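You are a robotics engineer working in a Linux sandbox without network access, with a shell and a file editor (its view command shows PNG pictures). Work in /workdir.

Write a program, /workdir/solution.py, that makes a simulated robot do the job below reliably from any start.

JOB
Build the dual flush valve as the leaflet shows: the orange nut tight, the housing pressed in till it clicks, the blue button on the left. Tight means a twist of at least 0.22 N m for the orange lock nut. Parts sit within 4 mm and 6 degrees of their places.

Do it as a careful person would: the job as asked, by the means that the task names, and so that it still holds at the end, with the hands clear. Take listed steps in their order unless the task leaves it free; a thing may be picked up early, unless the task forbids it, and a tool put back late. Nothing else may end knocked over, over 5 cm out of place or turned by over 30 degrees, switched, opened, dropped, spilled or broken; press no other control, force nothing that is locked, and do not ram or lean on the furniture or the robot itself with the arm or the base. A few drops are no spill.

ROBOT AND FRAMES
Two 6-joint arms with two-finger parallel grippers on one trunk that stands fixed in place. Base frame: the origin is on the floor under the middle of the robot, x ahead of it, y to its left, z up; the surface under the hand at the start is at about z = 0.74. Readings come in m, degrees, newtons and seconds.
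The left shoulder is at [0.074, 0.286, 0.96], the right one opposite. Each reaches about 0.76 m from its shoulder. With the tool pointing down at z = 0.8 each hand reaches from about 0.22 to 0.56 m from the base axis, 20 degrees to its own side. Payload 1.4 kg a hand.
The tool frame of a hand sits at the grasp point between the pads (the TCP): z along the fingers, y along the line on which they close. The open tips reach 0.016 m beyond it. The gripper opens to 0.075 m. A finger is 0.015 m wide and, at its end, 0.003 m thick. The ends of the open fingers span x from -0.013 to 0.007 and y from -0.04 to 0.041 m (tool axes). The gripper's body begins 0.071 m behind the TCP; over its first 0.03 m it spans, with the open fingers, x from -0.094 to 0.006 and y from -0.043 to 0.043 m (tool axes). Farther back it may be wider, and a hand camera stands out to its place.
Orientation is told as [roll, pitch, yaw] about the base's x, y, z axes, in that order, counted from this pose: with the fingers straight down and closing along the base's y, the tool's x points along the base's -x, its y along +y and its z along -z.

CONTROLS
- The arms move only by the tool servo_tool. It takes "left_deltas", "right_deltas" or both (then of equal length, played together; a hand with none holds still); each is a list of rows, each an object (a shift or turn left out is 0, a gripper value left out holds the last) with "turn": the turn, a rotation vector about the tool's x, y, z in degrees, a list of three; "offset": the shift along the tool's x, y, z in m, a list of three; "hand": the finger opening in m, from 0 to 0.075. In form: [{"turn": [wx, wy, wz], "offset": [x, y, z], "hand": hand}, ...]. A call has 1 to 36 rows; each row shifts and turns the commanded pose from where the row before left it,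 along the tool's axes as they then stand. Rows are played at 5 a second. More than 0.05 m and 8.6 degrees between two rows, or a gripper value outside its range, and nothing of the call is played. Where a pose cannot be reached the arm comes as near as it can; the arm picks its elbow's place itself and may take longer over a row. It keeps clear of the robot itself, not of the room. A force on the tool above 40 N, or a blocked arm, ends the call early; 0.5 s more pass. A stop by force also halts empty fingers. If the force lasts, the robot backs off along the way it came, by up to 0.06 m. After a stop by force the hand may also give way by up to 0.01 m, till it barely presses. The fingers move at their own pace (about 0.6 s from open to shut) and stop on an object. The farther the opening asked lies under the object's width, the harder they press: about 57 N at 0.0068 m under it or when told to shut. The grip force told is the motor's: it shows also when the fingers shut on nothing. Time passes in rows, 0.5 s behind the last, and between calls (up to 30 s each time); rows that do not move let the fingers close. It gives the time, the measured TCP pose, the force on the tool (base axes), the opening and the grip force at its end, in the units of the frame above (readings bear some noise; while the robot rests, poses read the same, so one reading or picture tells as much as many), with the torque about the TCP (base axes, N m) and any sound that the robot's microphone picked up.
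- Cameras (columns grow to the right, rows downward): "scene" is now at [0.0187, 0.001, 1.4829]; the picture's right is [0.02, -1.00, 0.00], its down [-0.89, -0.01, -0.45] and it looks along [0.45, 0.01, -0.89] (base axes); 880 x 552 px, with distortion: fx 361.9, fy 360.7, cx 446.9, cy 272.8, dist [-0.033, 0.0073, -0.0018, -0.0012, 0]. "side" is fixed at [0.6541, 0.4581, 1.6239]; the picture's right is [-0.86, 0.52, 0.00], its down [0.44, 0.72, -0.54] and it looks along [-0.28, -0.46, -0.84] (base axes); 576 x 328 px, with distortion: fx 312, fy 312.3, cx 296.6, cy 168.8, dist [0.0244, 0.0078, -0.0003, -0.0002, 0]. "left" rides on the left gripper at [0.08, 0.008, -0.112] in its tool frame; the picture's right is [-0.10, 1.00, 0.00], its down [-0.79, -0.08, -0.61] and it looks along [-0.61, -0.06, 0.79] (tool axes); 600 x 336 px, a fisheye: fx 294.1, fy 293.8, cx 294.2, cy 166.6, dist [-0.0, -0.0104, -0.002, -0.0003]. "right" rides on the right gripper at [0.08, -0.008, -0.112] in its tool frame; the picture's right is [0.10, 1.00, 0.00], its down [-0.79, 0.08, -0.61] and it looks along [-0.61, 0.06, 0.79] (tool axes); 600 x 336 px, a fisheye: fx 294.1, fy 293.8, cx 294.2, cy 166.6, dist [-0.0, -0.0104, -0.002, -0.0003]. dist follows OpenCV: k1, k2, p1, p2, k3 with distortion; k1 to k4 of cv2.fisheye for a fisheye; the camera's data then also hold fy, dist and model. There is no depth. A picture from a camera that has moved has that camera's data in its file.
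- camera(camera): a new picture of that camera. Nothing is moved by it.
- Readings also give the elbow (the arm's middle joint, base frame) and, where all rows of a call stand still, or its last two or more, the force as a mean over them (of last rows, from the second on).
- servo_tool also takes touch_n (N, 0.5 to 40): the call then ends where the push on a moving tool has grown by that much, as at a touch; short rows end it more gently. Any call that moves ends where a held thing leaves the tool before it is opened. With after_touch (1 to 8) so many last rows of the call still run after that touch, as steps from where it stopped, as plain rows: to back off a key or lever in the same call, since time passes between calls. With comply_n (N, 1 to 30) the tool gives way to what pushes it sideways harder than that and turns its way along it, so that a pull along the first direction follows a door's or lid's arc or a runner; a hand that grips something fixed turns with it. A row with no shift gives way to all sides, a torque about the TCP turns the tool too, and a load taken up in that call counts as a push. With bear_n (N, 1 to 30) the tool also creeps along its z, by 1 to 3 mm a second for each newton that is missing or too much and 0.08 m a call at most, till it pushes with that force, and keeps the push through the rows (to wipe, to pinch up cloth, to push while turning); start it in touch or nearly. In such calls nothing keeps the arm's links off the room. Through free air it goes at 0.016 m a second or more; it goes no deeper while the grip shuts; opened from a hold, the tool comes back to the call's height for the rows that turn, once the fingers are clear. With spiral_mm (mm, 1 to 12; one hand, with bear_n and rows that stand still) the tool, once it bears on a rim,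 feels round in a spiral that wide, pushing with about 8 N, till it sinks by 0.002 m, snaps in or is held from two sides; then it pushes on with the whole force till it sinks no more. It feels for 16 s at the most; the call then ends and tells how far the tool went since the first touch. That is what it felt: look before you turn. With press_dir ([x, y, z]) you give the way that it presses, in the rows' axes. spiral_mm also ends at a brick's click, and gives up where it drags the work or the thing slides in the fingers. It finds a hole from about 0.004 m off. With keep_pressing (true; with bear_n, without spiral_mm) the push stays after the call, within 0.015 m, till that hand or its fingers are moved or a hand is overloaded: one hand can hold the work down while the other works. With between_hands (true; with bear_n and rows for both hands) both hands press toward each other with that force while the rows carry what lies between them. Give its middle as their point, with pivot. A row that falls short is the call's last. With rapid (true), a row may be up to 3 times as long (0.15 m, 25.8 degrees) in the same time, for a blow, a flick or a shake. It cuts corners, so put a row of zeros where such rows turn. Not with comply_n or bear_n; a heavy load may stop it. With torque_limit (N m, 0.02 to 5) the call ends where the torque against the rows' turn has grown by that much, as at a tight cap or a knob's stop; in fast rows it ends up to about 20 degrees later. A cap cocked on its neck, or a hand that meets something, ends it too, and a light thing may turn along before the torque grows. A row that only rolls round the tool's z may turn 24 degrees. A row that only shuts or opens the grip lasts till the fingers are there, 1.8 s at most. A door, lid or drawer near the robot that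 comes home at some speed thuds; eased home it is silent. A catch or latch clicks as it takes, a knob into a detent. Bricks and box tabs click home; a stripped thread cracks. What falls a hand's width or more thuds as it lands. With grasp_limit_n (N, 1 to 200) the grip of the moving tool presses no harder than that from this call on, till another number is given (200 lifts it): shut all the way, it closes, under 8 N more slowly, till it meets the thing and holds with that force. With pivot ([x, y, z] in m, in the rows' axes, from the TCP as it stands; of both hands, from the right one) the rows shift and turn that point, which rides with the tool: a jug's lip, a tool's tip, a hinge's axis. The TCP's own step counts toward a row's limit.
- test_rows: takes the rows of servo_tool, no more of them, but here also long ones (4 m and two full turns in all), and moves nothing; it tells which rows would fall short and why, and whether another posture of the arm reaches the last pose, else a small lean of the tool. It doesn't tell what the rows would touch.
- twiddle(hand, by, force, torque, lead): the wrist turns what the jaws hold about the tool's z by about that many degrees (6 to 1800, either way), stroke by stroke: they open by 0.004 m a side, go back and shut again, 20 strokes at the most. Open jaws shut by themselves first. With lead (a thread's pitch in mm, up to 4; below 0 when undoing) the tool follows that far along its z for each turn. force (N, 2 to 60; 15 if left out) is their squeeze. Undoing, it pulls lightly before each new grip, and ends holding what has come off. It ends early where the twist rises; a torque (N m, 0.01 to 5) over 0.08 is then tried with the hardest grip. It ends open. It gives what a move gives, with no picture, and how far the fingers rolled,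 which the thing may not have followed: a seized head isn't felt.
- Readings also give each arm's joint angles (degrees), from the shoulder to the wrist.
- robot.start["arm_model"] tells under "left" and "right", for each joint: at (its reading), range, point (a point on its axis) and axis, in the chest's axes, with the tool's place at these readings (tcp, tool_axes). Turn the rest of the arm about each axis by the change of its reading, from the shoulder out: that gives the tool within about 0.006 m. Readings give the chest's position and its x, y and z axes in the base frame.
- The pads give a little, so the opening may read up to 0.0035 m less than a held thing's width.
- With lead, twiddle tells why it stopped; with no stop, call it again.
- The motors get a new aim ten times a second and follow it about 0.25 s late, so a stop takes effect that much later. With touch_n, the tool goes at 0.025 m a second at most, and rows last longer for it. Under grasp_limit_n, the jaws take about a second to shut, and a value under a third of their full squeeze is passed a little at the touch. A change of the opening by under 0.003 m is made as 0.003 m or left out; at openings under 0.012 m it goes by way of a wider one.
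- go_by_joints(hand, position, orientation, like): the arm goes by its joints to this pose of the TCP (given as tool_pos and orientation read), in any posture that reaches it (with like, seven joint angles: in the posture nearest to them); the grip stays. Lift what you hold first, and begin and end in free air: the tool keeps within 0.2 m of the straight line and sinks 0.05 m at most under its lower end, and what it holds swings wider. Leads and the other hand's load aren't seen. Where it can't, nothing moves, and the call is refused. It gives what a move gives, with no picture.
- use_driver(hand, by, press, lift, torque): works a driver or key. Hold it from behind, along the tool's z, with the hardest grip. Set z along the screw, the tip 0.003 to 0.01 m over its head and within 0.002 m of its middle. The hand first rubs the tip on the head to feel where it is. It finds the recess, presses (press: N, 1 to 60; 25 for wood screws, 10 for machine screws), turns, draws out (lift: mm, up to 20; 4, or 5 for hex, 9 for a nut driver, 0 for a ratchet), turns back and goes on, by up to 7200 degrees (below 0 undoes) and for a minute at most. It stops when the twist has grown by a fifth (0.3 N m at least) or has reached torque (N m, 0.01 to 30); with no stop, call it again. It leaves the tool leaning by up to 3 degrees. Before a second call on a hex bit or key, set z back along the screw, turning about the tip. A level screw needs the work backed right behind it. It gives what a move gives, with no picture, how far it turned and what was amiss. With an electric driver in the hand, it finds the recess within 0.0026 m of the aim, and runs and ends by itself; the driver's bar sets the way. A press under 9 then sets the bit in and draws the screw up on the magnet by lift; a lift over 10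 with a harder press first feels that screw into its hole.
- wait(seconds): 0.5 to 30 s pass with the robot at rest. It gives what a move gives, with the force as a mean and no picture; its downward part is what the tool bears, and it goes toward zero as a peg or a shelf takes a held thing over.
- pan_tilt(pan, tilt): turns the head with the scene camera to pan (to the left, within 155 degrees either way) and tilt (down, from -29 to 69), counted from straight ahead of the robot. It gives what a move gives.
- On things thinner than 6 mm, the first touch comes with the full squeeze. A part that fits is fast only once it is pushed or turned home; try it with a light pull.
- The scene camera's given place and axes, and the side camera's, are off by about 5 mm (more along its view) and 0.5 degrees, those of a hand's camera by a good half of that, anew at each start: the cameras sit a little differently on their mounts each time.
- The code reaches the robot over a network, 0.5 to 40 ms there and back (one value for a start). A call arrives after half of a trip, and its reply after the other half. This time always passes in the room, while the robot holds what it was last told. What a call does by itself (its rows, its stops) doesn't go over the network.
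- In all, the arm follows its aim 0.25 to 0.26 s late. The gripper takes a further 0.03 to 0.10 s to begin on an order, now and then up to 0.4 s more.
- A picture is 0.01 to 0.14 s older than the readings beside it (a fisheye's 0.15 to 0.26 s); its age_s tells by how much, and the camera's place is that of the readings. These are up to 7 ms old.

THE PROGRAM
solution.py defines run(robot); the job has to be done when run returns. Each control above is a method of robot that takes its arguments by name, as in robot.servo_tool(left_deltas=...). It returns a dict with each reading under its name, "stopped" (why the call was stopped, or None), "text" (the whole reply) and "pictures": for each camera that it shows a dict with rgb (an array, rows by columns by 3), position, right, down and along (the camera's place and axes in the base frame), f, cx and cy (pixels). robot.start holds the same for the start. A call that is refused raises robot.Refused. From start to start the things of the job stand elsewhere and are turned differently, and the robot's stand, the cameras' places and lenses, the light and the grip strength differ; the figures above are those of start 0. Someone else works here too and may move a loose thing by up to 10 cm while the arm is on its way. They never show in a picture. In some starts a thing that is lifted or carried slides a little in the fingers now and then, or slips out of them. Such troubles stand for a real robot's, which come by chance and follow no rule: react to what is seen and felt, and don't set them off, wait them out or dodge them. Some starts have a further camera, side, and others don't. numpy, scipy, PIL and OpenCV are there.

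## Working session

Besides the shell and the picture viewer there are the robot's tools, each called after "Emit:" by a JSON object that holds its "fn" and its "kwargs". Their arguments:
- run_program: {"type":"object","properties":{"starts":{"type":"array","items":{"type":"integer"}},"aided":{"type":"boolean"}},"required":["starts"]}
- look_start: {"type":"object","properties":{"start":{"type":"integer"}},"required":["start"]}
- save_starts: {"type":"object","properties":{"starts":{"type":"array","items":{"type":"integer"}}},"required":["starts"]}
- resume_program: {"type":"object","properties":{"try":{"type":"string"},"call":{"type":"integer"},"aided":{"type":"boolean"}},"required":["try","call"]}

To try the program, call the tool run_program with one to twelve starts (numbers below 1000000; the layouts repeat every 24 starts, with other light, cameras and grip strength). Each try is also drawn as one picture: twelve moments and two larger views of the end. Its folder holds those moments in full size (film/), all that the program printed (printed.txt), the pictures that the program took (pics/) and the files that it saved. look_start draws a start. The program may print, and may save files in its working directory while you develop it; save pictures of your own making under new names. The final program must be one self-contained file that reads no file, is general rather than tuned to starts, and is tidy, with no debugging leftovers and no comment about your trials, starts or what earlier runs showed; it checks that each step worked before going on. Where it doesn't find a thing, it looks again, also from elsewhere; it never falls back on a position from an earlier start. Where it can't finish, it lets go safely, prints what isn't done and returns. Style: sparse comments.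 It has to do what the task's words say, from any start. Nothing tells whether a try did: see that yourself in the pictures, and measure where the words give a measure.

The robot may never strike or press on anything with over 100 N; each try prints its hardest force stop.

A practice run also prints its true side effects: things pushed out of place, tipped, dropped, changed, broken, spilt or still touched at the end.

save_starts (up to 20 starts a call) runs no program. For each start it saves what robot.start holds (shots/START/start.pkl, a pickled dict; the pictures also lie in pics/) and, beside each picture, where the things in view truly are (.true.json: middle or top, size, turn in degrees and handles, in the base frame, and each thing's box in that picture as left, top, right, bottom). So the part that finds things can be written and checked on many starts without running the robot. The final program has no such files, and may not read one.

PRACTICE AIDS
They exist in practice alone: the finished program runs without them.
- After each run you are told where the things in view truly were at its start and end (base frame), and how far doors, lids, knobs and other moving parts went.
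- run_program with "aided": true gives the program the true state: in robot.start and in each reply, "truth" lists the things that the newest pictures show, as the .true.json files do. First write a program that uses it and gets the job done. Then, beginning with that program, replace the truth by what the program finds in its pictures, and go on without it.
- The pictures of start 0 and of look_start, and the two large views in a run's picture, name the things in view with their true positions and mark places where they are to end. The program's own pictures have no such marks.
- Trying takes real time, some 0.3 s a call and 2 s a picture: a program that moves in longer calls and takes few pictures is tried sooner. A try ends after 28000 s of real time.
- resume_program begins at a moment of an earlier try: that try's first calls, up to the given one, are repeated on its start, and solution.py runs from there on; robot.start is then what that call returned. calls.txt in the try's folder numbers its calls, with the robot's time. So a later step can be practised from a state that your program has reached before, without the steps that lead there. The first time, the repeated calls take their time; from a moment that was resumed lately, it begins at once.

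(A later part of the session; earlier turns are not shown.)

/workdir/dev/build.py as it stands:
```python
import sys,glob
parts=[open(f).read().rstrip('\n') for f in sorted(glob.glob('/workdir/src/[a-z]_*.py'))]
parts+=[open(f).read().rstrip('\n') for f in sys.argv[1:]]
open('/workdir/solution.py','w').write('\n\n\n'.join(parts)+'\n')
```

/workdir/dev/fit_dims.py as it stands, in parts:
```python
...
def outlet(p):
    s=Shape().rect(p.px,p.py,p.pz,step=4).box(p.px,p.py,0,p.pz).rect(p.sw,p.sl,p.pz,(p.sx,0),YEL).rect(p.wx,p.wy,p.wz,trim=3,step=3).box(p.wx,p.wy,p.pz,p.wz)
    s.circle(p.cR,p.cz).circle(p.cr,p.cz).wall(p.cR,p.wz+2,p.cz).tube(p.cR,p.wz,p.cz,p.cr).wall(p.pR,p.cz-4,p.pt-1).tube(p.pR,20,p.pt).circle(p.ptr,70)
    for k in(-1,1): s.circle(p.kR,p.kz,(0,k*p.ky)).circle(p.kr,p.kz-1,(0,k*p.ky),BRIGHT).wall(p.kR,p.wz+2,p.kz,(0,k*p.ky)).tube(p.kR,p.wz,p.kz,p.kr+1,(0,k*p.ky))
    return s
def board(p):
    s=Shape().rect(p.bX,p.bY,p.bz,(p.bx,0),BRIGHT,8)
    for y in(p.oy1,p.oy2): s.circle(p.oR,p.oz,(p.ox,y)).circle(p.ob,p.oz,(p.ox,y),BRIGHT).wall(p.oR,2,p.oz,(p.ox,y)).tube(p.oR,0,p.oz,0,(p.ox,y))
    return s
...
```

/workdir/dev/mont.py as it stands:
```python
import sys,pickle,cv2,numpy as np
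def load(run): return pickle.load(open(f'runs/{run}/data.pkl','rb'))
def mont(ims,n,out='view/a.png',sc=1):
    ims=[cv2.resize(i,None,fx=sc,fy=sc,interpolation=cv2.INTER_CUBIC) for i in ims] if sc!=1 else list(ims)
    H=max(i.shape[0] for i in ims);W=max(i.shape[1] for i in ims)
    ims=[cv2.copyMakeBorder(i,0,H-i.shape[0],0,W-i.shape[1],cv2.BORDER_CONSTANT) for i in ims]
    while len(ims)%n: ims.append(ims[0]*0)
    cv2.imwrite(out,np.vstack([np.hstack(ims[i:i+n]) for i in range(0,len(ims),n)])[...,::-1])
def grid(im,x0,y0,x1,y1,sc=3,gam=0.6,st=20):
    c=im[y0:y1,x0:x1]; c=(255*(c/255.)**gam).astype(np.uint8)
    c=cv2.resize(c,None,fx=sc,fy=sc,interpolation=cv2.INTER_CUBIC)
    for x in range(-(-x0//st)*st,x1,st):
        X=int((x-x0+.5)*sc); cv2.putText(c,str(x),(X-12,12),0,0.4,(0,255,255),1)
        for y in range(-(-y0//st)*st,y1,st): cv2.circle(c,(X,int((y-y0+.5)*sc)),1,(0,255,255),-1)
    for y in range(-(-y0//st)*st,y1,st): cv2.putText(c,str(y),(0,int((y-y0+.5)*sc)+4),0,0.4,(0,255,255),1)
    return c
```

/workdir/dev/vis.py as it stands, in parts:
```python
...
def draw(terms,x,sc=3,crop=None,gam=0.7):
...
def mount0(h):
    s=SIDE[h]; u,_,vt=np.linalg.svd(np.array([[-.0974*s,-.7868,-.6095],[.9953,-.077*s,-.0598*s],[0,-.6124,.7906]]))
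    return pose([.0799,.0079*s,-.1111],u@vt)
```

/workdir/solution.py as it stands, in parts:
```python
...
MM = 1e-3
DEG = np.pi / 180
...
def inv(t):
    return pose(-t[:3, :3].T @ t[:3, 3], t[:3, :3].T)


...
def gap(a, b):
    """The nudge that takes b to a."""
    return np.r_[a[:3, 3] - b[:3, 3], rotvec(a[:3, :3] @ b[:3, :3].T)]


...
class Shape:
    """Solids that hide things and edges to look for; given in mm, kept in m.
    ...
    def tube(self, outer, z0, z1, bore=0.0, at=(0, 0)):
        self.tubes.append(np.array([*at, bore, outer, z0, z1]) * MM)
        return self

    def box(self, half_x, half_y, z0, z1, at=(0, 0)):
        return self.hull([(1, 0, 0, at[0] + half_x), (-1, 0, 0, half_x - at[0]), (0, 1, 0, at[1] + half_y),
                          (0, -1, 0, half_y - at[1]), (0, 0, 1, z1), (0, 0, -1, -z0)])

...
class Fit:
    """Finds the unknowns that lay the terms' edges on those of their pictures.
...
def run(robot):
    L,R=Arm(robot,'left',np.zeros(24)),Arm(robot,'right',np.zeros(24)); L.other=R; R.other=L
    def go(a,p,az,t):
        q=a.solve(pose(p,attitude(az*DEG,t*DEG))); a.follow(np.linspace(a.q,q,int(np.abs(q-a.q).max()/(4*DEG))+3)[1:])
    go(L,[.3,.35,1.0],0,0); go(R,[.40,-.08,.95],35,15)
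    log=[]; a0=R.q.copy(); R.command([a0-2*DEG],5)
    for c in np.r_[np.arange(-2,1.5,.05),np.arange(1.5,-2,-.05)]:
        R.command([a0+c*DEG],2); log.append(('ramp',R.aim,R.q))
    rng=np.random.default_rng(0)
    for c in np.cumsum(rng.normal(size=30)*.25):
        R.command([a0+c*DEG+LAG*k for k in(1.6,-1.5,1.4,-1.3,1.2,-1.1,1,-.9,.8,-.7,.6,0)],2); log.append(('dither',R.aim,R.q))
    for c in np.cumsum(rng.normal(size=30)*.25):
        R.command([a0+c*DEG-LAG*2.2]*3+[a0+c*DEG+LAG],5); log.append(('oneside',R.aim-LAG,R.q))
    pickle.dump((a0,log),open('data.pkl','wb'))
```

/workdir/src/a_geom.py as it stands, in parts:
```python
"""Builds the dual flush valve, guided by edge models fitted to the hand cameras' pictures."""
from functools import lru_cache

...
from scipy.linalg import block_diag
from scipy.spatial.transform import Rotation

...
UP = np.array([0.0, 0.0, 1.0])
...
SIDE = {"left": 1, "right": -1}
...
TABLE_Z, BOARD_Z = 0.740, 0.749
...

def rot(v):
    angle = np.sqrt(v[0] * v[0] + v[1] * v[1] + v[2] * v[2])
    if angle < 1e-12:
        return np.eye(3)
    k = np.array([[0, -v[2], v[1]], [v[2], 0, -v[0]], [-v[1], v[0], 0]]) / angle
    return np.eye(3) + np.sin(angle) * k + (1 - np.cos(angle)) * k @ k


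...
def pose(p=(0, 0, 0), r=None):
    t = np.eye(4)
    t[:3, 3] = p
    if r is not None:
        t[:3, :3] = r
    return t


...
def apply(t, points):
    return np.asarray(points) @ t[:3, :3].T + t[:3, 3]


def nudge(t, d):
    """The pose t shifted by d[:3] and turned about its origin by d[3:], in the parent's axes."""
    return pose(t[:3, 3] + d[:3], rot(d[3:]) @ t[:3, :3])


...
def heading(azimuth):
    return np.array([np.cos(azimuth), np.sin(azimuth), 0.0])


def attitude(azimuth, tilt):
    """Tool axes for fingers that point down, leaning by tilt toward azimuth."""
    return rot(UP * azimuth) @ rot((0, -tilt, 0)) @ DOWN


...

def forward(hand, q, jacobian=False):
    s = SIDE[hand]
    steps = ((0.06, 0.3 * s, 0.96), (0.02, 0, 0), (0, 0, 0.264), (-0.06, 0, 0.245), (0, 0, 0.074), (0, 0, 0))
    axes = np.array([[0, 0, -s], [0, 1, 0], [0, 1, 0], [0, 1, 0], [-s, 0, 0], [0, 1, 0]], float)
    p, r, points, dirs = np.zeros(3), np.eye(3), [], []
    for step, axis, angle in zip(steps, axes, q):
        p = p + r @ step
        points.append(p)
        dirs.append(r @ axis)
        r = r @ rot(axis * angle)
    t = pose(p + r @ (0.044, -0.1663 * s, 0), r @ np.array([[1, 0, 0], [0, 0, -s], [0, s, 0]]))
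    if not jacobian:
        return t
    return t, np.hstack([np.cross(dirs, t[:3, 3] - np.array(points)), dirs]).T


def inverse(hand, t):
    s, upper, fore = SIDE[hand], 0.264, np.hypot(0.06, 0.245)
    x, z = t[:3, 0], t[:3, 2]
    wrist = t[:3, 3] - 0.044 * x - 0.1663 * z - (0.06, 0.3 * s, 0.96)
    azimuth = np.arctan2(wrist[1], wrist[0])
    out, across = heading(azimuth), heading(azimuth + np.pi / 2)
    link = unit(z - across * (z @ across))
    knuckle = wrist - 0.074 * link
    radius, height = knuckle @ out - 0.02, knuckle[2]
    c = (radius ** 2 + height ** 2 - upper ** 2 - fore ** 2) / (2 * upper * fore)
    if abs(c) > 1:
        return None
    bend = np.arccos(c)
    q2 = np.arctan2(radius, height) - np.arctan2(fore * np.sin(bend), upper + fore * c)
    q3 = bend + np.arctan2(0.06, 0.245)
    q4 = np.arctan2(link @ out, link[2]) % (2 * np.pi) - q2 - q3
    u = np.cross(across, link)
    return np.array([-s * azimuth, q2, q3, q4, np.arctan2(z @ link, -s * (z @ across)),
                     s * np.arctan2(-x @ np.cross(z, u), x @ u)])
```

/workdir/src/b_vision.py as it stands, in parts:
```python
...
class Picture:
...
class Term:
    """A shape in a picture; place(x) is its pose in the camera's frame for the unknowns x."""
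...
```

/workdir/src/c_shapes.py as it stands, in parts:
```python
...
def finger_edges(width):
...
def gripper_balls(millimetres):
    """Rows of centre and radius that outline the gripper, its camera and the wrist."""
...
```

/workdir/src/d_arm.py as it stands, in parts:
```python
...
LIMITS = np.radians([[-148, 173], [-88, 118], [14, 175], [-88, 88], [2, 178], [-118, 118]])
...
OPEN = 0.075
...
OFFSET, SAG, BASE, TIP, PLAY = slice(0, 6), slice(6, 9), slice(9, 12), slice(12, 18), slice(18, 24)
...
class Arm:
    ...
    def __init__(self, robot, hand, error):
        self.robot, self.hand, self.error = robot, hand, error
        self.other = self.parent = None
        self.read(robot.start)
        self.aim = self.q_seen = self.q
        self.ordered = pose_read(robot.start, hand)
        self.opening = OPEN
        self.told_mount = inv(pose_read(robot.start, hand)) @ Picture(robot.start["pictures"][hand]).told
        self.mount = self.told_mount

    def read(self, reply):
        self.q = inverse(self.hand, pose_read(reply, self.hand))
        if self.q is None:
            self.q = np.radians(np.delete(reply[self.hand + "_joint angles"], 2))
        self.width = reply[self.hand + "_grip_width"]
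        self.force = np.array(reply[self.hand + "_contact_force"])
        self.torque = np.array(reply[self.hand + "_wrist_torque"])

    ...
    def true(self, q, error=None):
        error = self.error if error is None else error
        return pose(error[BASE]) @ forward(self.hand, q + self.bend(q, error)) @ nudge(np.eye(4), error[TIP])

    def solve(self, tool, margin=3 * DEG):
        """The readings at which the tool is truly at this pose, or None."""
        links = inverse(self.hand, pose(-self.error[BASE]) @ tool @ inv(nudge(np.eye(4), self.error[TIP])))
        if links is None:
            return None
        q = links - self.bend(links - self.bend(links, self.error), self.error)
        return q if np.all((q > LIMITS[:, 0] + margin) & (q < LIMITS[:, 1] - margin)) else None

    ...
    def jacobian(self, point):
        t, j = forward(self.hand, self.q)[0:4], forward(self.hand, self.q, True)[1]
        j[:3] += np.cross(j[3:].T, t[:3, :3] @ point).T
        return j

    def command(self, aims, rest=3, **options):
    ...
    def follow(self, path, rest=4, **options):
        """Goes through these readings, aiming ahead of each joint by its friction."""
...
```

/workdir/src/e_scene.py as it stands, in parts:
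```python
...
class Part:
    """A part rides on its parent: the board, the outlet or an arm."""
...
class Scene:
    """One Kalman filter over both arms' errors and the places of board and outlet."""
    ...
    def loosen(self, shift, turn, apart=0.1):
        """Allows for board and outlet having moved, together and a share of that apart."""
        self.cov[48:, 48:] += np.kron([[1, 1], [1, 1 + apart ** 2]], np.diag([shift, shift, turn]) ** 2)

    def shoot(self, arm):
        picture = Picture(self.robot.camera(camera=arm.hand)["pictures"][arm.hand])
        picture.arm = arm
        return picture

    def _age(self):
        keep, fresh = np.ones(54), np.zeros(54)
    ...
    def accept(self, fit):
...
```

```bash
cd /workdir && cat >> src/e_scene.py <<'E'

    def fit_mount(self, arm, shots):
        """Finds how the camera sits from pictures of the fingers, each with its opening."""
        terms = [Term(picture, finger_edges(width), lambda x: inv(nudge(arm.told_mount, x))) for picture, width in shots]
        fit = Fit(terms, np.repeat([3 * MM, 0.3 * DEG], 3))
        arm.mount = nudge(arm.told_mount, fit.x)
        return fit.support > 0.35
E
python - <<'E'
exec(open('dev/vis.py').read())
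d=load('007_start9')
class FR: start=d['start']
sc=Scene(FR); L,R=sc.arms
print(gap(R.told_mount,mount0('right'))/([MM]*3+[DEG]*3))
print(sc.fit_mount(R,[(Picture(s['pic']),.075) for s in d['shots'] if s['cam']=='right'][:2]), gap(R.mount,R.told_mount)/([MM]*3+[DEG]*3))
sc.state[48:]=[.41,-.07,0]*2; sc.loosen(.005,.01)
U=np.array([MM]*3+[DEG]*3); P=[];Qs=[]
for s in d['shots'][5:]:
    L.q,R.q=s['q']['left'],s['q']['right']; p=Picture(s['pic']); p.arm=R
    t0=time.time(); before=inv(sc.outlet.pose)@R.pose
    f=sc.fit([p],tries=150); sc.accept(f)
    after=inv(sc.outlet.pose)@R.pose
    print(gap(after,before)/U,np.round(f.supports,2),f.counts,'%.2f s'%(time.time()-t0),R.error[PLAY]/DEG,(R.q-d['shots'][5]['q']['right'])/DEG, gap(p.told,forward('right',R.q)@R.told_mount)[:3]/MM)
cv2.imwrite('view/a.png',draw(f.terms,f.x,2)[::-1,::-1,::-1])
E
```

```text
[ 0.61  0.1   0.25 -0.   -0.    0.01]
True [-0.04  0.98  0.4  -0.31 -0.15  0.1 ]
[ 0.8   2.68 -2.76  0.79  0.27  0.83] [0.6  0.63] [314, 567] 0.29 s [ 0.    0.   -0.   -0.02 -0.04 -0.02] [0. 0. 0. 0. 0. 0.] [-0.17  0.01  0.36]
[-0.3  -0.09 -0.79 -0.04  0.09 -0.  ] [0.58 0.62] [317, 574] 0.17 s [ 0.    0.04  0.01 -0.   -0.04 -0.01] [-0.05  0.06  0.04  0.19  0.12  0.04] [-0.01  0.15 -0.21]
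[ 1.28 -0.37  0.8  -0.04 -0.31 -0.17] [0.6  0.65] [308, 560] 0.20 s [-0.02 -0.   -0.01 -0.06  0.08  0.  ] [-0.01  0.52  0.37 -1.28 -0.43 -0.77] [0.34 0.03 0.34]
[-0.44  0.06 -0.23 -0.01  0.12  0.1 ] [0.57 0.65] [318, 585] 0.24 s [-0.01  0.01 -0.   -0.02  0.04 -0.03] [-0.06  0.14  0.4   0.38 -0.5  -0.84] [0.45 0.18 0.22]
[-0.26 -0.23 -0.78 -0.14  0.07  0.03] [0.58 0.64] [322, 588] 0.17 s [ 0.    0.06  0.01 -0.01  0.08 -0.04] [-0.16  0.5   0.35  0.31 -1.42 -0.94] [0.27 0.3  0.09]
[ 0.42 -0.26  0.14  0.09 -0.01 -0.15] [0.54 0.62] [320, 583] 0.36 s [-0.04  0.05  0.01 -0.03  0.05  0.  ] [ 0.02  0.42  0.28  0.   -0.1  -0.08] [ 0.14 -0.28  0.17]
[-0.25 -0.27 -0.26 -0.04  0.07 -0.07] [0.59 0.63] [316, 569] 0.19 s [-0.05  0.06  0.02 -0.01  0.06  0.03] [-0.06  0.35  0.2  -0.62 -0.75 -0.54] [-0.12 -0.04  0.13]
[-0.1   0.9   0.9   0.23 -0.02  0.23] [0.58 0.64] [314, 566] 0.16 s [-0.03  0.01 -0.01 -0.   -0.08 -0.04] [-0.14 -0.02  0.44 -0.73  0.38 -0.03] [ 0.16 -0.13  0.28]
[ 0.48 -1.09 -0.21 -0.26 -0.11 -0.16] [0.6  0.64] [312, 571] 0.17 s [-0.05  0.02 -0.    0.01  0.1  -0.02] [-0.07  0.6   0.28 -0.56 -0.54 -1.61] [0.05 0.03 0.11]
[ 0.01 -0.13  0.29  0.04  0.   -0.14] [0.58 0.64] [316, 577] 0.17 s [-0.07 -0.01 -0.    0.02  0.1   0.05] [-0.04  0.31  0.17  0.14 -0.53 -0.91] [-0.2  -0.12  0.18]
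[-0.51  0.68 -0.36  0.08  0.1   0.16] [0.57 0.64] [321, 580] 0.16 s [-0.03  0.02  0.01  0.01  0.01  0.02] [-0.12  0.29  0.27  0.06 -0.64 -0.22] [0.2  0.09 0.02]
[-0.21 -0.15 -0.49 -0.03  0.07 -0.05] [0.6  0.63] [312, 566] 0.16 s [-0.03  0.04  0.03  0.    0.01  0.05] [-0.13  0.11  0.12 -0.31 -0.61 -1.08] [-0.07  0.12 -0.21]
[ 0.46 -0.51 -0.04 -0.11 -0.09  0.06] [0.59 0.62] [319, 578] 0.16 s [-0.05  0.05  0.02 -0.01  0.08 -0.02] [-0.09 -0.16  0.31  0.17 -0.87 -0.28] [ 0.03 -0.19  0.21]
[ 0.12  0.34 -0.01  0.11  0.01 -0.03] [0.61 0.66] [312, 562] 0.17 s [-0.05  0.05  0.02 -0.04  0.03  0.01] [-0.11 -0.41  0.48 -0.78  0.69  0.38] [0.03 0.48 0.21]
```

```bash
cd /workdir && python - <<'E'
s=open('src/a_geom.py').read()
s=s.replace('''def forward(hand, q, jacobian=False):
    s = SIDE[hand]''','''def linkage(hand, q):
    """The tool's pose, and a point on each joint's axis with its direction."""
    s = SIDE[hand]''')
s=s.replace('''    if not jacobian:
        return t
    return t, np.hstack([np.cross(dirs, t[:3, 3] - np.array(points)), dirs]).T
''','''    return t, np.array(points), np.array(dirs)


def forward(hand, q):
    return linkage(hand, q)[0]
''')
s=s.replace('''def rot(v):
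    angle = np.sqrt(v[0] * v[0] + v[1] * v[1] + v[2] * v[2])
    if angle < 1e-12:
        return np.eye(3)
    k = np.array([[0, -v[2], v[1]], [v[2], 0, -v[0]], [-v[1], v[0], 0]]) / angle
    return np.eye(3) + np.sin(angle) * k + (1 - np.cos(angle)) * k @ k
''','''def rot(v):
    return cv2.Rodrigues(np.array(v, float))[0]
''')
s=s.replace('''    u = np.cross(across, link)
    return np.array([-s * azimuth, q2, q3, q4, np.arctan2(z @ link, -s * (z @ across)),
                     s * np.arctan2(-x @ np.cross(z, u), x @ u)])''','''    u = out * link[2] - UP * (link @ out)
    return np.array([-s * azimuth, q2, q3, q4, np.arctan2(z @ link, -s * (z @ across)),
                     s * np.arctan2(t[:3, 1] @ u, x @ u)])''')
open('src/a_geom.py','w').write(s)
s=open('src/d_arm.py').read()
s=s.replace('''        t, j = forward(self.hand, self.q)[0:4], forward(self.hand, self.q, True)[1]
        j[:3] += np.cross(j[3:].T, t[:3, :3] @ point).T
        return j
''','''        tool, points, axes = linkage(self.hand, self.q)
        return np.hstack([np.cross(axes, apply(tool, point) - points), axes]).T

    def balls(self, q, width):
        """Rows of centre and radius that outline the gripper and the arm."""
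        gripper = gripper_balls(round(width / MM))
        joints = linkage(self.hand, q)[1]
        links = np.vstack([np.linspace(joints[i], joints[i + 1], n) for i, n in ((1, 7), (2, 7), (3, 3))])
        return np.vstack([np.c_[apply(self.true(q), gripper[:, :3]), gripper[:, 3]], np.c_[links, [0.055] * 17]])
''')
s=s.replace('''        self.other = self.parent = None''','''        self.other = self.parent = self.held = None''')
open('src/d_arm.py','w').write(s)
s=open('src/e_scene.py').read()
s=s.replace('''        picture.arm = arm
        return picture''','''        picture.arm = arm
        q = inverse(arm.hand, picture.told @ inv(arm.told_mount))
        arm.q = arm.q if q is None else q
        return picture''')
open('src/e_scene.py','w').write(s)
E
cat > src/g_plan.py <<'E'
# ---------------------------------------------------------------- free space

ROOM = Shape().box(1500, 1500, 600, TABLE_Z / MM).box(300, 600, 600, 870, (-145, 0)).tube(40, 800, 1500, 0, (0, 0))
SHOULDERS = Shape().tube(70, 860, 1010, 0, (60, 300)).tube(70, 860, 1010, 0, (60, -300))
LEAFLET = Shape().box(4, 330, 0, 330)
UNSEEN = Shape().box(330, 560, 0, 140)
RAISE = np.array([0, -1.0, 0, 1.0, 0, 0])
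TRAVEL_GAP = 22 * MM


class Space:
    """The obstacles that one arm has to mind, as they stand now."""

    def __init__(self, scene, arm, other=True, moved=None):
        self.arm = arm
        places = {part: part.pose for part in scene.parts if part.parent and part.parent not in scene.arms}
        places.update(moved or {})
        self.solids = [(thing.shape, thing.pose) for thing in (scene.board, scene.outlet)]
        self.solids += [(part.shape, place) for part, place in places.items() if place is not None]
        self.solids += [(ROOM, np.eye(4)), (LEAFLET, scene.board.pose @ pose((0.145, 0, -0.009), rot((0, 32 * DEG, 0))))]
        if any(part.parent is None for part in scene.parts):
            self.solids.append((UNSEEN, scene.board.pose))
        self.solids = [(shape, inv(place), apply(place, shape.middle)) for shape, place in self.solids]
        self.rival = self.outline(arm.other, arm.other.q, arm.other.width) if other else None

    @staticmethod
    def outline(arm, q, width):
        balls = arm.balls(q, width)
        if arm.held:
            skin = apply(arm.true(q) @ arm.held.local, arm.held.shape.skin)
            balls = np.vstack([np.c_[skin, np.zeros(len(skin))], balls])
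        return balls

    def clearance(self, q, width, loaded=True, enough=30 * MM):
        balls = self.outline(self.arm, q, width) if loaded else self.arm.balls(q, width)
        points, radii = balls[:, :3], balls[:, 3]
        least = min(enough, (SHOULDERS.distance(points[:-17]) - radii[:-17]).min())
        for shape, back, middle in self.solids:
            near = np.linalg.norm(points - middle, axis=1) - radii < shape.radius + least
            if near.any():
                least = min(least, (shape.distance(apply(back, points[near])) - radii[near]).min())
        if self.rival is not None:
            apart = cdist(points[::-2], self.rival[::-2, :3]) - radii[::-2, None] - self.rival[::-2, 3]
            least = min(least, apart.min() - 10 * MM)
        return least

    def route(self, goal):
        """A path of readings to goal that rises as far as it takes to keep clear, or None."""
        arm = self.arm
        ends = [(arm.true(q)[:3, 3], self.clearance(q, arm.width)) for q in (arm.q, goal)]
        rises = np.radians([0, 5, 10, 16, 24, 34])
        for a, b in sorted(product(rises, rises), key=sum):
            corners = np.clip([arm.q, arm.q + a * RAISE, goal + b * RAISE, goal], *(LIMITS.T + [[2 * DEG], [-2 * DEG]]))
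            path = np.vstack([between(p, q) for p, q in zip(corners, corners[1:])])
            for q in path[np.argsort(np.arange(len(path)) % 5, kind="stable")]:
                here = arm.true(q)[:3, 3]
                need = min(TRAVEL_GAP, *(gap + 0.15 * np.linalg.norm(here - end) - 3 * MM for end, gap in ends))
                if self.clearance(q, arm.width) < need:
                    break
            else:
                return path
        return None


def between(a, b):
    """Readings from a to b, one for each row, that start and end gently."""
    size = np.max(np.abs(b - a) / np.radians([4, 3.5, 4, 6, 7, 10]))
    share = np.linspace(0, 1, int(1.4 * size + 2.5) if size > 0.02 else 1)[1:, None]
    return a + (b - a) * (0.4 * share + 0.3 * (1 - np.cos(np.pi * share)))


def awkward(q):
    """How far a posture is from a comfortable one."""
    slack = np.minimum(q - LIMITS[:, 0], LIMITS[:, 1] - q) / np.radians([20, 20, 35, 14, 35, 25])
    return 3 * np.sum(np.maximum(1 - slack, 0) ** 2) + 0.25 * (q[4] - np.pi / 2) ** 2 + 0.15 * q[5] ** 2


def viewpoint(space, target, distances, slopes, cost, ray=20 * DEG):
    """Readings that put target in the camera's clear view; cost(eye, azimuth) ranks them."""
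    arm, options = space.arm, []
    for distance, slope, azimuth in product(distances, np.radians(slopes), np.radians(np.arange(-150, 151, 15))):
        eye = target - distance * (heading(azimuth) * np.sin(slope) - UP * np.cos(slope))
        turn = attitude(azimuth, slope - ray)
        q = arm.solve(pose(eye - turn @ arm.mount[:3, 3], turn), 6 * DEG)
        if q is not None:
            options.append((awkward(q) + cost(eye, azimuth), q))
    for _, q in sorted(options, key=lambda option: option[0]):
        if space.clearance(q, OPEN) > TRAVEL_GAP:
            yield q
E
sed -i 's/^from functools import lru_cache$/from functools import lru_cache\nfrom itertools import product/; s/^from scipy.spatial.transform import Rotation$/from scipy.spatial.distance import cdist\nfrom scipy.spatial.transform import Rotation/' src/a_geom.py
sed -i 's/need = min(TRAVEL_GAP, \*(gap + 0.15 \* np.linalg.norm(here - end) - 3 \* MM for end, gap in ends))/need = min(TRAVEL_GAP, *(free + 0.15 * np.linalg.norm(here - end) - 3 * MM for end, free in ends))/' src/g_plan.py
cat > dev/exp3.py <<'E'
import pickle,time
np.set_printoptions(precision=2,suppress=True,linewidth=200)
def run(robot):
    sc=Scene(robot); shots=[]; sc.parts=[Part('x',None)]
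    def go(a,q):
        p=Space(sc,a).route(q)
        if p is None: print('no route'); return False
        r=a.follow(p)
        if r['stopped'] or 'reach' in r['text'] or 'meet' in r['text']: print(r['text'][:300])
        return True
    def shot(a,tag):
        p=sc.shoot(a); shots.append({'cam':a.hand,'tag':tag,'pic':p.data,'q':{b.hand:b.q for b in sc.arms},'w':{b.hand:b.width for b in sc.arms}}); return p
    home=lambda a:a.solve(pose((.30,.36*SIDE[a.hand],1.02),attitude(0,45*DEG)))
    for a in sc.arms:
        go(a,home(a)); ps=[]
        for w in(.04,.075):
            a.opening=w; a.command([a.aim],5); ps.append((shot(a,'mount'),a.width))
        print(sc.fit_mount(a,ps),gap(a.mount,a.told_mount)/np.repeat([MM,DEG],3))
    o=[t for t in robot.start.get('truth',[]) if t['name']=='black work board']
    c=np.array(o[0]['centre'][:2])+(.02,0) if o else np.array([.46,.03])
    for k,a in enumerate(sc.arms):
        s=SIDE[a.hand]
        views=[((.45,.03),-45*s),((-.14,.22*s),0),((-.02,.25*s),15*s),((.1,.22*s),0),((-.02,.12*s),-75*s)]
        for i,(at,az) in enumerate(views):
            tg=np.r_[at if i==0 else c+at,BOARD_Z]
            for q in viewpoint(Space(sc,a),tg,(.36,.40),(15,25,35,45),lambda eye,z:4*(z-az*DEG)**2+3*np.linalg.norm(eye-tg)+4*abs(np.linalg.norm((eye-tg)[:2])-.2)):
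                if go(a,q): shot(a,'survey'); print(a.hand,i,a.pose[:3,3],a.q/DEG); break
            else: print('no view',i)
        go(a,home(a)); sc.state[48:]=np.r_[c,0,c,0]
    pickle.dump({'shots':shots,'start':robot.start},open('data.pkl','wb'))
E
cat > dev/fake.py <<'E'
"""Kinematic stand-in for dry runs."""
import pickle,numpy as np
class Fake:
    class Refused(Exception): pass
    def __init__(s,g,start):
        s.g=g; s.start=start; s.T={h:g['pose_read'](start,h) for h in g['HANDS']}; s.w={h:.075 for h in s.T}; s.n=0
        s.M={h:g['inv'](s.T[h])@g['Picture'](start['pictures'][h]).told for h in s.T}
    def reply(s):
        r={'stopped':None,'text':''}
        for h,T in s.T.items():
            r[h+'_tool_pos']=T[:3,3]; r[h+'_orientation']=s.g['Rotation'].from_matrix(T[:3,:3]@s.g['DOWN']).as_euler('xyz',degrees=True)
            r[h+'_grip_width']=s.w[h]; r[h+'_contact_force']=r[h+'_wrist_torque']=[0,0,0]
        return r
    def servo_tool(s,**k):
        s.n+=1
        for h in s.T:
            for r in k.get(h+'_deltas',[]):
                assert np.linalg.norm(r.get('offset',0))<.05 and np.linalg.norm(r.get('turn',0))<8.6
                s.T[h]=s.T[h]@s.g['pose'](r.get('offset',(0,0,0)),s.g['rot'](np.radians(r.get('turn',(0,0,0))))); s.w[h]=r.get('hand',s.w[h])
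        return s.reply()
    def camera(s,camera):
        c=s.T[camera]@s.M[camera]
        return {'pictures':{camera:{**s.start['pictures'][camera],'position':c[:3,3],'right':c[:3,0],'down':c[:3,1],'along':c[:3,2]}}}
E
python dev/build.py dev/exp3.py && mkdir -p /tmp/dry && cd /tmp/dry && time python - <<'E'
import sys,pickle; sys.path+=['/workdir','/workdir/dev']
import solution as S, numpy as np; from fake import Fake
for h in S.HANDS:
    q=np.radians([20,30,80,40,70,25.]); print(np.degrees(S.inverse(h,S.forward(h,q))))
st=pickle.load(open('/workdir/shots/7/start.pkl','rb')); st['truth']=[{'name':'black work board','centre':[.49,.13,0]}]
S.run(Fake(vars(S),st))
E
```

```text
[20. 30. 80. 40. 70. 25.]
[20. 30. 80. 40. 70. 25.]
False [ 3.62  2.13 -6.28  0.1  -0.1  -0.14]
False [-0.6   0.04 -3.04  0.07 -0.06 -0.03]
left 0 [0.38 0.09 0.95] [ 33.8   20.57  86.4   59.27  87.65 -10.47]
left 1 [0.28 0.34 0.95] [-10.89 -16.78 124.26  56.81  86.66  -9.69]
left 2 [0.41 0.35 0.95] [-7.46 12.68 96.52 55.66 92.48  7.64]
left 3 [0.52 0.34 0.95] [-4.82 40.33 56.52 69.16 88.09 -5.5 ]
left 4 [0.45 0.34 0.96] [ -5.94  26.67  75.67  75.43  74.6  -80.97]
right 0 [ 0.37 -0.04  0.95] [40.36 27.68 75.94 62.39 89.34 -4.12]
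right 1 [ 0.27 -0.08  0.96] [ 46.36   2.72 106.18  59.62 101.35  45.72]
right 2 [ 0.4  -0.09  0.95] [ 32.27  25.96  78.14  66.6  100.4   47.14]
right 3 [ 0.48 -0.08  0.93] [ 29.2   33.66  72.8   51.19 102.6   26.5 ]
right 4 [ 0.46 -0.09  0.95] [ 28.16  40.48  55.51  74.52  78.57 -46.19]
real	0m1.717s
user	0m1.465s
sys	0m0.199s
```

Emit:
{"fn": "run_program", "kwargs": {"starts": [0,2,5,7,13,17,20], "aided": true}}

```text
start 0: the program ran to its end; ended at 50 s after 22 calls; force stops 0; side effects: none; picture: runs/009_start0/film.png
truly, at the start (base frame, m): red valve seal middle [0.522, 0.217, 0.756], turned -24.0 degrees; overflow tube middle [0.288, -0.088, 0.789], turned -33.0 degrees; green valve float middle [0.549, 0.305, 0.756], turned -117.0 degrees; blue valve float middle [0.285, 0.018, 0.764], turned -11.0 degrees; float cage middle [0.465, 0.117, 0.79], turned 109.0 degrees; bridge leg middle [0.475, -0.26, 0.817], turned -90.0 degrees; bridge leg middle [0.475, -0.32, 0.817], turned -90.0 degrees; valve bridge middle [0.315, -0.318, 0.754], turned 38.0 degrees; blue push button middle [0.504, -0.145, 0.773], turned -117.0 degrees; green push button middle [0.554, -0.257, 0.764], turned 40.0 degrees; orange lock nut middle [0.395, 0.221, 0.758], turned 107.0 degrees; button housing middle [0.336, -0.212, 0.761], turned 22.0 degrees; flush valve outlet middle [0.41, -0.02, 0.784], turned -90.0 degrees; black work board middle [0.39, -0.02, 0.757], turned -90.0 degrees; valve leaflet middle [0.71, -0.051, 0.873], turned -97.0 degrees
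truly, at the end (base frame, m): red valve seal middle [0.522, 0.217, 0.756], turned -24.0 degrees; overflow tube middle [0.288, -0.088, 0.789], turned -33.0 degrees; green valve float middle [0.549, 0.305, 0.756], turned -117.0 degrees; blue valve float middle [0.285, 0.018, 0.764], turned -11.0 degrees; float cage middle [0.465, 0.117, 0.79], turned 109.0 degrees; bridge leg middle [0.475, -0.26, 0.817], turned -90.0 degrees; bridge leg middle [0.475, -0.32, 0.817], turned -90.0 degrees; valve bridge middle [0.315, -0.318, 0.754], turned 38.0 degrees; blue push button middle [0.504, -0.145, 0.773], turned -117.0 degrees; green push button middle [0.554, -0.257, 0.764], turned 40.0 degrees; orange lock nut middle [0.395, 0.221, 0.758], turned 107.0 degrees; button housing middle [0.336, -0.212, 0.761], turned 22.0 degrees; flush valve outlet middle [0.41, -0.02, 0.784], turned -90.0 degrees; black work board middle [0.39, -0.02, 0.757], turned -90.0 degrees
True [ 4.7   2.2  -4.94 -0.02  0.02  0.05]
True [ 3.57  0.88 -1.62 -0.   -0.1   0.04]
left 0 [0.38 0.09 0.95] [ 33.47  19.55  87.28  58.78  86.95 -10.98]
left 1 [0.17 0.19 0.95] [ 43.84 -29.8  131.27  67.03 100.45  42.93]
left 2 [0.3  0.2  0.95] [ 23.32  -4.81 114.95  58.62  99.13  37.3 ]
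left 3 [0.42 0.19 0.95] [17.29 17.84 88.9  58.2  94.52 16.86]
left 4 [0.36 0.19 0.95] [ 20.46   7.6  101.48  62.35  77.59 -53.61]
no view 0
no view 1
no view 2
no view 3
no view 4

start 2: the program ran to its end; ended at 78 s after 32 calls; force stops 0; side effects: none; picture: runs/009_start2/film.png
truly, at the start (base frame, m): red valve seal middle [0.413, -0.048, 0.756], turned -43.0 degrees; overflow tube middle [0.637, 0.251, 0.789], turned 30.0 degrees; green valve float middle [0.394, 0.227, 0.759], turned 167.0 degrees; blue valve float middle [0.396, 0.358, 0.764], turned 15.0 degrees; float cage middle [0.611, 0.143, 0.79], turned -128.0 degrees; bridge leg middle [0.575, -0.26, 0.817], turned -90.0 degrees; bridge leg middle [0.575, -0.32, 0.817], turned -90.0 degrees; valve bridge middle [0.365, 0.064, 0.754], turned -45.0 degrees; blue push button middle [0.514, -0.139, 0.773], turned 63.0 degrees; green push button middle [0.463, -0.193, 0.773], turned -34.0 degrees; orange lock nut middle [0.484, 0.376, 0.757], turned 51.0 degrees; button housing middle [0.388, -0.175, 0.761], turned -57.0 degrees; black work board middle [0.49, -0.02, 0.757], turned -90.0 degrees; flush valve outlet middle [0.51, -0.02, 0.784], turned -90.0 degrees
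truly, at the end (base frame, m): red valve seal middle [0.413, -0.048, 0.756], turned -43.0 degrees; overflow tube middle [0.637, 0.251, 0.789], turned 30.0 degrees; green valve float middle [0.394, 0.227, 0.759], turned 167.0 degrees; blue valve float middle [0.396, 0.358, 0.764], turned 15.0 degrees; float cage middle [0.611, 0.143, 0.79], turned -128.0 degrees; bridge leg middle [0.575, -0.26, 0.817], turned -90.0 degrees; bridge leg middle [0.575, -0.32, 0.817], turned -90.0 degrees; valve bridge middle [0.365, 0.064, 0.754], turned -45.0 degrees; blue push button middle [0.514, -0.139, 0.773], turned 63.0 degrees; green push button middle [0.463, -0.193, 0.773], turned -34.0 degrees; orange lock nut middle [0.484, 0.376, 0.757], turned 51.0 degrees; button housing middle [0.388, -0.175, 0.761], turned -57.0 degrees
True [-1.85 -0.59 -1.67 -0.02 -0.25  0.08]
True [ 1.62 -0.45 -0.42 -0.1  -0.01  0.03]
left 0 [0.37 0.1  0.95] [ 32.84  18.25  88.64  58.89  86.9  -11.56]
left 1 [0.27 0.19 0.96] [ 27.19 -11.79 119.62  58.62  96.77  26.25]
left 2 [0.39 0.2  0.95] [17.27 13.57 94.62 59.49 97.97 31.09]
left 3 [0.51 0.19 0.96] [13.54 40.03 55.09 70.1  93.16 12.86]
left 4 [0.46 0.2  0.95] [ 14.43  29.67  72.51  71.22  76.69 -59.85]
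right 0 [ 0.37 -0.04  0.96] [40.19 26.37 76.58 61.97 88.58 -4.46]
right 1 [ 0.27 -0.23  0.96] [ 18.26 -15.08 121.82  58.86  94.53  17.65]
right 2 [ 0.4  -0.23  0.96] [10.98 11.62 96.35 58.35 96.5  25.16]
right 3 [ 0.51 -0.23  0.96] [ 8.71 39.26 56.12 70.06 92.45  8.51]
right 4 [ 0.46 -0.23  0.95] [  9.35  27.78  74.51  71.97  76.34 -64.59]

start 5: the program ran to its end; ended at 78 s after 32 calls; force stops 0; side effects: none; picture: runs/009_start5/film.png
truly, at the start (base frame, m): red valve seal middle [0.584, 0.286, 0.756], turned 20.0 degrees; overflow tube middle [0.3, 0.218, 0.789], turned 177.0 degrees; green valve float middle [0.318, 0.349, 0.759], turned 29.0 degrees; blue valve float middle [0.389, 0.451, 0.764], turned 173.0 degrees; float cage middle [0.566, 0.115, 0.79], turned -116.0 degrees; bridge leg middle [0.525, -0.11, 0.817], turned -90.0 degrees; bridge leg middle [0.525, -0.17, 0.817], turned -90.0 degrees; valve bridge middle [0.582, -0.215, 0.754], turned -77.0 degrees; blue push button middle [0.488, 0.003, 0.773], turned 159.0 degrees; green push button middle [0.506, -0.06, 0.773], turned 88.0 degrees; orange lock nut middle [0.395, 0.273, 0.758], turned -2.0 degrees; button housing middle [0.276, -0.097, 0.752], turned -96.0 degrees; flush valve outlet middle [0.46, 0.13, 0.784], turned -90.0 degrees; black work board middle [0.44, 0.13, 0.757], turned -90.0 degrees
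truly, at the end (base frame, m): red valve seal middle [0.584, 0.286, 0.756], turned 20.0 degrees; overflow tube middle [0.3, 0.218, 0.789], turned 177.0 degrees; green valve float middle [0.318, 0.349, 0.759], turned 29.0 degrees; blue valve float middle [0.389, 0.451, 0.764], turned 173.0 degrees; float cage middle [0.566, 0.115, 0.79], turned -116.0 degrees; bridge leg middle [0.525, -0.11, 0.817], turned -90.0 degrees; bridge leg middle [0.525, -0.17, 0.817], turned -90.0 degrees; valve bridge middle [0.582, -0.215, 0.754], turned -77.0 degrees; blue push button middle [0.488, 0.003, 0.773], turned 159.0 degrees; green push button middle [0.506, -0.06, 0.773], turned 88.0 degrees; orange lock nut middle [0.395, 0.273, 0.758], turned -2.0 degrees; button housing middle [0.276, -0.097, 0.752], turned -96.0 degrees; flush valve outlet middle [0.46, 0.13, 0.784], turned -90.0 degrees; black work board middle [0.44, 0.13, 0.757], turned -90.0 degrees
True [ 4.9   0.03 -4.38 -0.26 -0.01  0.24]
True [ 5.13  0.23 -4.64 -0.07  0.03  0.05]
left 0 [0.37 0.09 0.95] [ 33.35  19.1   87.87  58.54  87.18 -10.93]
left 1 [0.22 0.34 0.96] [-14.32 -28.   130.16  62.7   86.06 -14.06]
left 2 [0.35 0.35 0.95] [ -9.15   1.19 108.86  55.83  91.71   5.6 ]
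left 3 [0.46 0.34 0.95] [-5.78 25.77 78.17 61.64 88.26 -5.72]
left 4 [0.41 0.34 0.95] [ -6.73  16.5   90.22  71.58  75.17 -81.67]
right 0 [ 0.38 -0.03  0.95] [40.1  27.57 75.48 62.23 88.74 -4.64]
right 1 [ 0.23 -0.08  0.95] [ 53.11  -1.92 111.1   61.4  101.86  52.05]
right 2 [ 0.35 -0.09  0.95] [ 36.11  16.68  90.65  63.56 101.62  50.1 ]
right 3 [ 0.47 -0.08  0.95] [28.3  41.35 53.15 72.46 97.06 27.42]
right 4 [ 0.41 -0.08  0.95] [ 32.32  28.91  73.69  66.76  80.12 -41.66]

start 7: the program ran to its end; ended at 77 s after 32 calls; force stops 0; side effects: none; picture: runs/009_start7/film.png
truly, at the start (base frame, m): red valve seal middle [0.461, 0.44, 0.756], turned 55.0 degrees; overflow tube middle [0.379, 0.109, 0.789], turned 137.0 degrees; green valve float middle [0.466, 0.254, 0.759], turned 168.0 degrees; blue valve float middle [0.398, 0.469, 0.764], turned 50.0 degrees; float cage middle [0.572, 0.433, 0.79], turned -102.0 degrees; bridge leg middle [0.575, -0.11, 0.817], turned -90.0 degrees; bridge leg middle [0.575, -0.17, 0.817], turned -90.0 degrees; valve bridge middle [0.565, -0.268, 0.753], turned 117.0 degrees; blue push button middle [0.621, 0.024, 0.773], turned -113.0 degrees; green push button middle [0.489, -0.018, 0.773], turned 141.0 degrees; orange lock nut middle [0.389, 0.357, 0.758], turned -83.0 degrees; button housing middle [0.363, -0.116, 0.761], turned -22.0 degrees; flush valve outlet middle [0.51, 0.13, 0.784], turned -90.0 degrees; black work board middle [0.49, 0.13, 0.757], turned -90.0 degrees
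truly, at the end (base frame, m): red valve seal middle [0.461, 0.44, 0.756], turned 55.0 degrees; overflow tube middle [0.379, 0.109, 0.789], turned 137.0 degrees; green valve float middle [0.466, 0.254, 0.759], turned 168.0 degrees; blue valve float middle [0.398, 0.469, 0.764], turned 50.0 degrees; float cage middle [0.572, 0.433, 0.79], turned -102.0 degrees; bridge leg middle [0.575, -0.11, 0.817], turned -90.0 degrees; bridge leg middle [0.575, -0.17, 0.817], turned -90.0 degrees; valve bridge middle [0.565, -0.268, 0.753], turned 117.0 degrees; blue push button middle [0.621, 0.024, 0.773], turned -113.0 degrees; green push button middle [0.489, -0.018, 0.773], turned 141.0 degrees; orange lock nut middle [0.389, 0.357, 0.758], turned -83.0 degrees; button housing middle [0.363, -0.116, 0.761], turned -22.0 degrees; flush valve outlet middle [0.51, 0.13, 0.784], turned -90.0 degrees; black work board middle [0.49, 0.13, 0.757], turned -90.0 degrees
True [ 3.19  2.19 -5.55  0.12  0.   -0.09]
True [-0.82  0.09 -2.34  0.11 -0.02 -0.06]
left 0 [0.37 0.09 0.95] [ 33.83  19.45  87.52  58.7   87.46 -10.67]
left 1 [0.28 0.34 0.96] [-10.55 -16.3  123.27  57.35  87.05  -9.46]
left 2 [0.4  0.35 0.95] [-7.79 11.53 97.63 56.51 91.89  7.04]
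left 3 [0.51 0.34 0.95] [-5.11 38.9  57.68 68.47 88.68 -4.75]
left 4 [0.46 0.34 0.95] [ -5.68  28.2   74.63  75.3   75.13 -80.37]
right 0 [ 0.37 -0.04  0.95] [40.02 26.67 76.92 61.83 88.67 -4.57]
right 1 [ 0.27 -0.08  0.96] [ 46.11   3.75 105.21  60.38 101.    45.16]
right 2 [ 0.39 -0.09  0.95] [ 32.58  24.81  79.05  66.02 101.12  46.64]
right 3 [ 0.47 -0.08  0.93] [ 29.52  32.22  74.37  51.75 102.23  27.11]
right 4 [ 0.45 -0.09  0.95] [ 28.46  39.12  56.67  73.97  79.2  -45.64]

start 13: the program ran to its end; ended at 48 s after 22 calls; force stops 0; side effects: none; picture: runs/009_start13/film.png
truly, at the start (base frame, m): red valve seal middle [0.31, 0.117, 0.756], turned 79.0 degrees; overflow tube middle [0.244, 0.327, 0.789], turned -145.0 degrees; green valve float middle [0.394, 0.405, 0.759], turned -93.0 degrees; blue valve float middle [0.429, 0.224, 0.764], turned 49.0 degrees; float cage middle [0.267, 0.198, 0.79], turned -40.0 degrees; bridge leg middle [0.475, -0.21, 0.817], turned -90.0 degrees; bridge leg middle [0.475, -0.27, 0.817], turned -90.0 degrees; valve bridge middle [0.358, -0.177, 0.754], turned -54.0 degrees; blue push button middle [0.407, -0.078, 0.773], turned -114.0 degrees; green push button middle [0.471, -0.175, 0.773], turned -36.0 degrees; orange lock nut middle [0.46, 0.425, 0.758], turned -13.0 degrees; button housing middle [0.223, -0.163, 0.754], turned -104.0 degrees; flush valve outlet middle [0.41, 0.03, 0.784], turned -90.0 degrees; black work board middle [0.39, 0.03, 0.757], turned -90.0 degrees; valve leaflet middle [0.672, 0.071, 0.873], turned -85.0 degrees
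truly, at the end (base frame, m): red valve seal middle [0.31, 0.117, 0.756], turned 79.0 degrees; overflow tube middle [0.244, 0.327, 0.789], turned -145.0 degrees; green valve float middle [0.394, 0.405, 0.759], turned -93.0 degrees; blue valve float middle [0.429, 0.224, 0.764], turned 49.0 degrees; float cage middle [0.267, 0.198, 0.79], turned -40.0 degrees; bridge leg middle [0.475, -0.21, 0.817], turned -90.0 degrees; bridge leg middle [0.475, -0.27, 0.817], turned -90.0 degrees; valve bridge middle [0.358, -0.177, 0.754], turned -54.0 degrees; blue push button middle [0.407, -0.078, 0.773], turned -114.0 degrees; green push button middle [0.471, -0.175, 0.773], turned -36.0 degrees; orange lock nut middle [0.46, 0.425, 0.758], turned -13.0 degrees; button housing middle [0.223, -0.163, 0.754], turned -104.0 degrees; flush valve outlet middle [0.41, 0.03, 0.784], turned -90.0 degrees; black work board middle [0.39, 0.03, 0.757], turned -90.0 degrees
True [ 3.67  0.72 -0.4  -0.02 -0.09  0.04]
True [-0.93  1.29 -1.19  0.07 -0.17 -0.02]
left 0 [0.37 0.09 0.96] [ 33.36  18.83  87.34  59.53  86.87 -11.08]
left 1 [0.21 0.24 0.97] [ 18.38 -20.35 122.19  72.96  91.59  18.52]
left 2 [0.3  0.25 0.95] [ 13.16  -9.41 118.13  58.77  97.07  27.49]
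left 3 [0.41 0.24 0.96] [ 9.65 14.54 92.78 57.5  92.39  9.22]
left 4 [0.36 0.24 0.96] [ 10.93   4.6  103.68  65.26  76.76 -63.38]
no view 0
no view 1
no view 2
no view 3
no view 4

start 17: the program ran to its end; ended at 79 s after 32 calls; force stops 0; side effects: none; picture: runs/009_start17/film.png
truly, at the start (base frame, m): red valve seal middle [0.407, -0.153, 0.756], turned 3.0 degrees; overflow tube middle [0.475, 0.372, 0.752], turned 168.0 degrees; green valve float middle [0.467, 0.08, 0.759], turned 55.0 degrees; blue valve float middle [0.404, 0.284, 0.764], turned 57.0 degrees; float cage middle [0.317, 0.09, 0.786], turned 122.0 degrees; bridge leg middle [0.575, -0.31, 0.817], turned -90.0 degrees; bridge leg middle [0.575, -0.37, 0.817], turned -90.0 degrees; valve bridge middle [0.366, -0.019, 0.754], turned 108.0 degrees; blue push button middle [0.544, -0.173, 0.773], turned -160.0 degrees; green push button middle [0.633, -0.311, 0.773], turned -164.0 degrees; orange lock nut middle [0.482, 0.254, 0.758], turned -104.0 degrees; button housing middle [0.355, -0.272, 0.761], turned 12.0 degrees; black work board middle [0.49, -0.07, 0.757], turned -90.0 degrees; flush valve outlet middle [0.51, -0.07, 0.784], turned -90.0 degrees
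truly, at the end (base frame, m): red valve seal middle [0.407, -0.153, 0.756], turned 3.0 degrees; overflow tube middle [0.475, 0.372, 0.752], turned 168.0 degrees; green valve float middle [0.467, 0.08, 0.759], turned 55.0 degrees; blue valve float middle [0.404, 0.284, 0.764], turned 57.0 degrees; float cage middle [0.317, 0.09, 0.786], turned 122.0 degrees; bridge leg middle [0.575, -0.31, 0.817], turned -90.0 degrees; bridge leg middle [0.575, -0.37, 0.817], turned -90.0 degrees; valve bridge middle [0.366, -0.019, 0.754], turned 108.0 degrees; blue push button middle [0.544, -0.173, 0.773], turned -160.0 degrees; green push button middle [0.633, -0.311, 0.773], turned -164.0 degrees; orange lock nut middle [0.482, 0.254, 0.758], turned -104.0 degrees; button housing middle [0.355, -0.272, 0.761], turned 12.0 degrees; black work board middle [0.49, -0.07, 0.757], turned -90.0 degrees; flush valve outlet middle [0.51, -0.07, 0.784], turned -90.0 degrees
True [ 0.27  1.57 -2.73  0.01 -0.16 -0.08]
True [-1.94  0.51 -2.8  -0.15 -0.15 -0.02]
left 0 [0.37 0.1  0.95] [ 33.44  17.93  89.25  58.41  87.15 -10.94]
left 1 [0.27 0.14 0.96] [ 37.2   -5.07 113.94  58.92  98.86  36.38]
left 2 [0.39 0.15 0.95] [24.75 18.04 88.98 61.6  99.48 38.72]
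left 3 [0.51 0.14 0.95] [19.72 46.7  43.91 75.38 95.06 19.11]
left 4 [0.45 0.15 0.95] [ 21.3   32.14  68.7   70.56  78.08 -52.56]
right 0 [ 0.37 -0.04  0.95] [40.06 26.15 77.63 61.41 88.54 -4.5 ]
right 1 [ 0.27 -0.28  0.96] [  4.77 -18.58 124.89  58.34  91.32   4.63]
right 2 [ 0.39 -0.29  0.95] [ 2.32  9.74 99.4  56.95 94.38 16.89]
right 3 [ 0.51 -0.28  0.95] [ 2.25 36.43 61.57 66.94 90.75  2.27]
right 4 [ 0.46 -0.29  0.95] [  1.96  27.31  75.78  73.    75.7  -72.71]

start 20: the program ran to its end; ended at 76 s after 32 calls; force stops 0; side effects: none; picture: runs/009_start20/film.png
truly, at the start (base frame, m): red valve seal middle [0.633, 0.147, 0.756], turned 66.0 degrees; overflow tube middle [0.532, -0.185, 0.789], turned -55.0 degrees; green valve float middle [0.416, 0.043, 0.759], turned -29.0 degrees; blue valve float middle [0.324, 0.147, 0.76], turned 87.0 degrees; float cage middle [0.521, 0.134, 0.79], turned -104.0 degrees; bridge leg middle [0.575, -0.31, 0.817], turned -90.0 degrees; bridge leg middle [0.575, -0.37, 0.817], turned -90.0 degrees; valve bridge middle [0.395, -0.145, 0.754], turned -71.0 degrees; blue push button middle [0.575, -0.185, 0.773], turned -90.0 degrees; green push button middle [0.53, -0.348, 0.773], turned -22.0 degrees; orange lock nut middle [0.515, 0.257, 0.758], turned -2.0 degrees; button housing middle [0.355, -0.335, 0.761], turned 81.0 degrees
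truly, at the end (base frame, m): red valve seal middle [0.633, 0.147, 0.756], turned 66.0 degrees; overflow tube middle [0.532, -0.185, 0.789], turned -55.0 degrees; green valve float middle [0.416, 0.043, 0.759], turned -29.0 degrees; blue valve float middle [0.324, 0.147, 0.76], turned 87.0 degrees; float cage middle [0.521, 0.134, 0.79], turned -104.0 degrees; bridge leg middle [0.575, -0.31, 0.817], turned -90.0 degrees; bridge leg middle [0.575, -0.37, 0.817], turned -90.0 degrees; valve bridge middle [0.395, -0.145, 0.754], turned -71.0 degrees; blue push button middle [0.575, -0.185, 0.773], turned -90.0 degrees; green push button middle [0.53, -0.348, 0.773], turned -22.0 degrees; orange lock nut middle [0.515, 0.257, 0.758], turned -2.0 degrees; button housing middle [0.355, -0.335, 0.761], turned 81.0 degrees; black work board middle [0.49, -0.07, 0.757], turned -90.0 degrees; flush valve outlet middle [0.51, -0.07, 0.784], turned -90.0 degrees
True [ 0.    1.34  0.99 -0.07  0.03 -0.07]
True [ 0.65 -0.82 -2.19 -0.03  0.02  0.05]
left 0 [0.37 0.09 0.96] [ 33.43  18.33  87.57  59.83  87.08 -10.91]
left 1 [0.22 0.24 0.96] [ 20.3  -27.55 128.98  63.83  95.09  19.68]
left 2 [0.34 0.24 0.96] [ 11.1    0.69 108.51  57.94  96.69  25.37]
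left 3 [0.46 0.24 0.96] [ 8.51 25.31 77.91 62.42 92.12  8.01]
left 4 [0.41 0.24 0.96] [  9.07  15.6   90.83  67.69  76.25 -65.44]
right 0 [ 0.37 -0.04  0.95] [40.28 27.08 76.21 62.17 88.9  -4.65]
right 1 [ 0.22 -0.18  0.96] [ 36.4  -20.05 125.39  61.89  98.92  35.55]
right 2 [ 0.34 -0.19  0.95] [ 21.65   4.47 105.45  58.37  99.42  36.6 ]
right 3 [ 0.46 -0.18  0.95] [16.53 28.75 73.56 63.6  93.87 15.86]
right 4 [ 0.41 -0.18  0.95] [ 18.41  18.7   87.63  65.84  77.48 -55.61]
```

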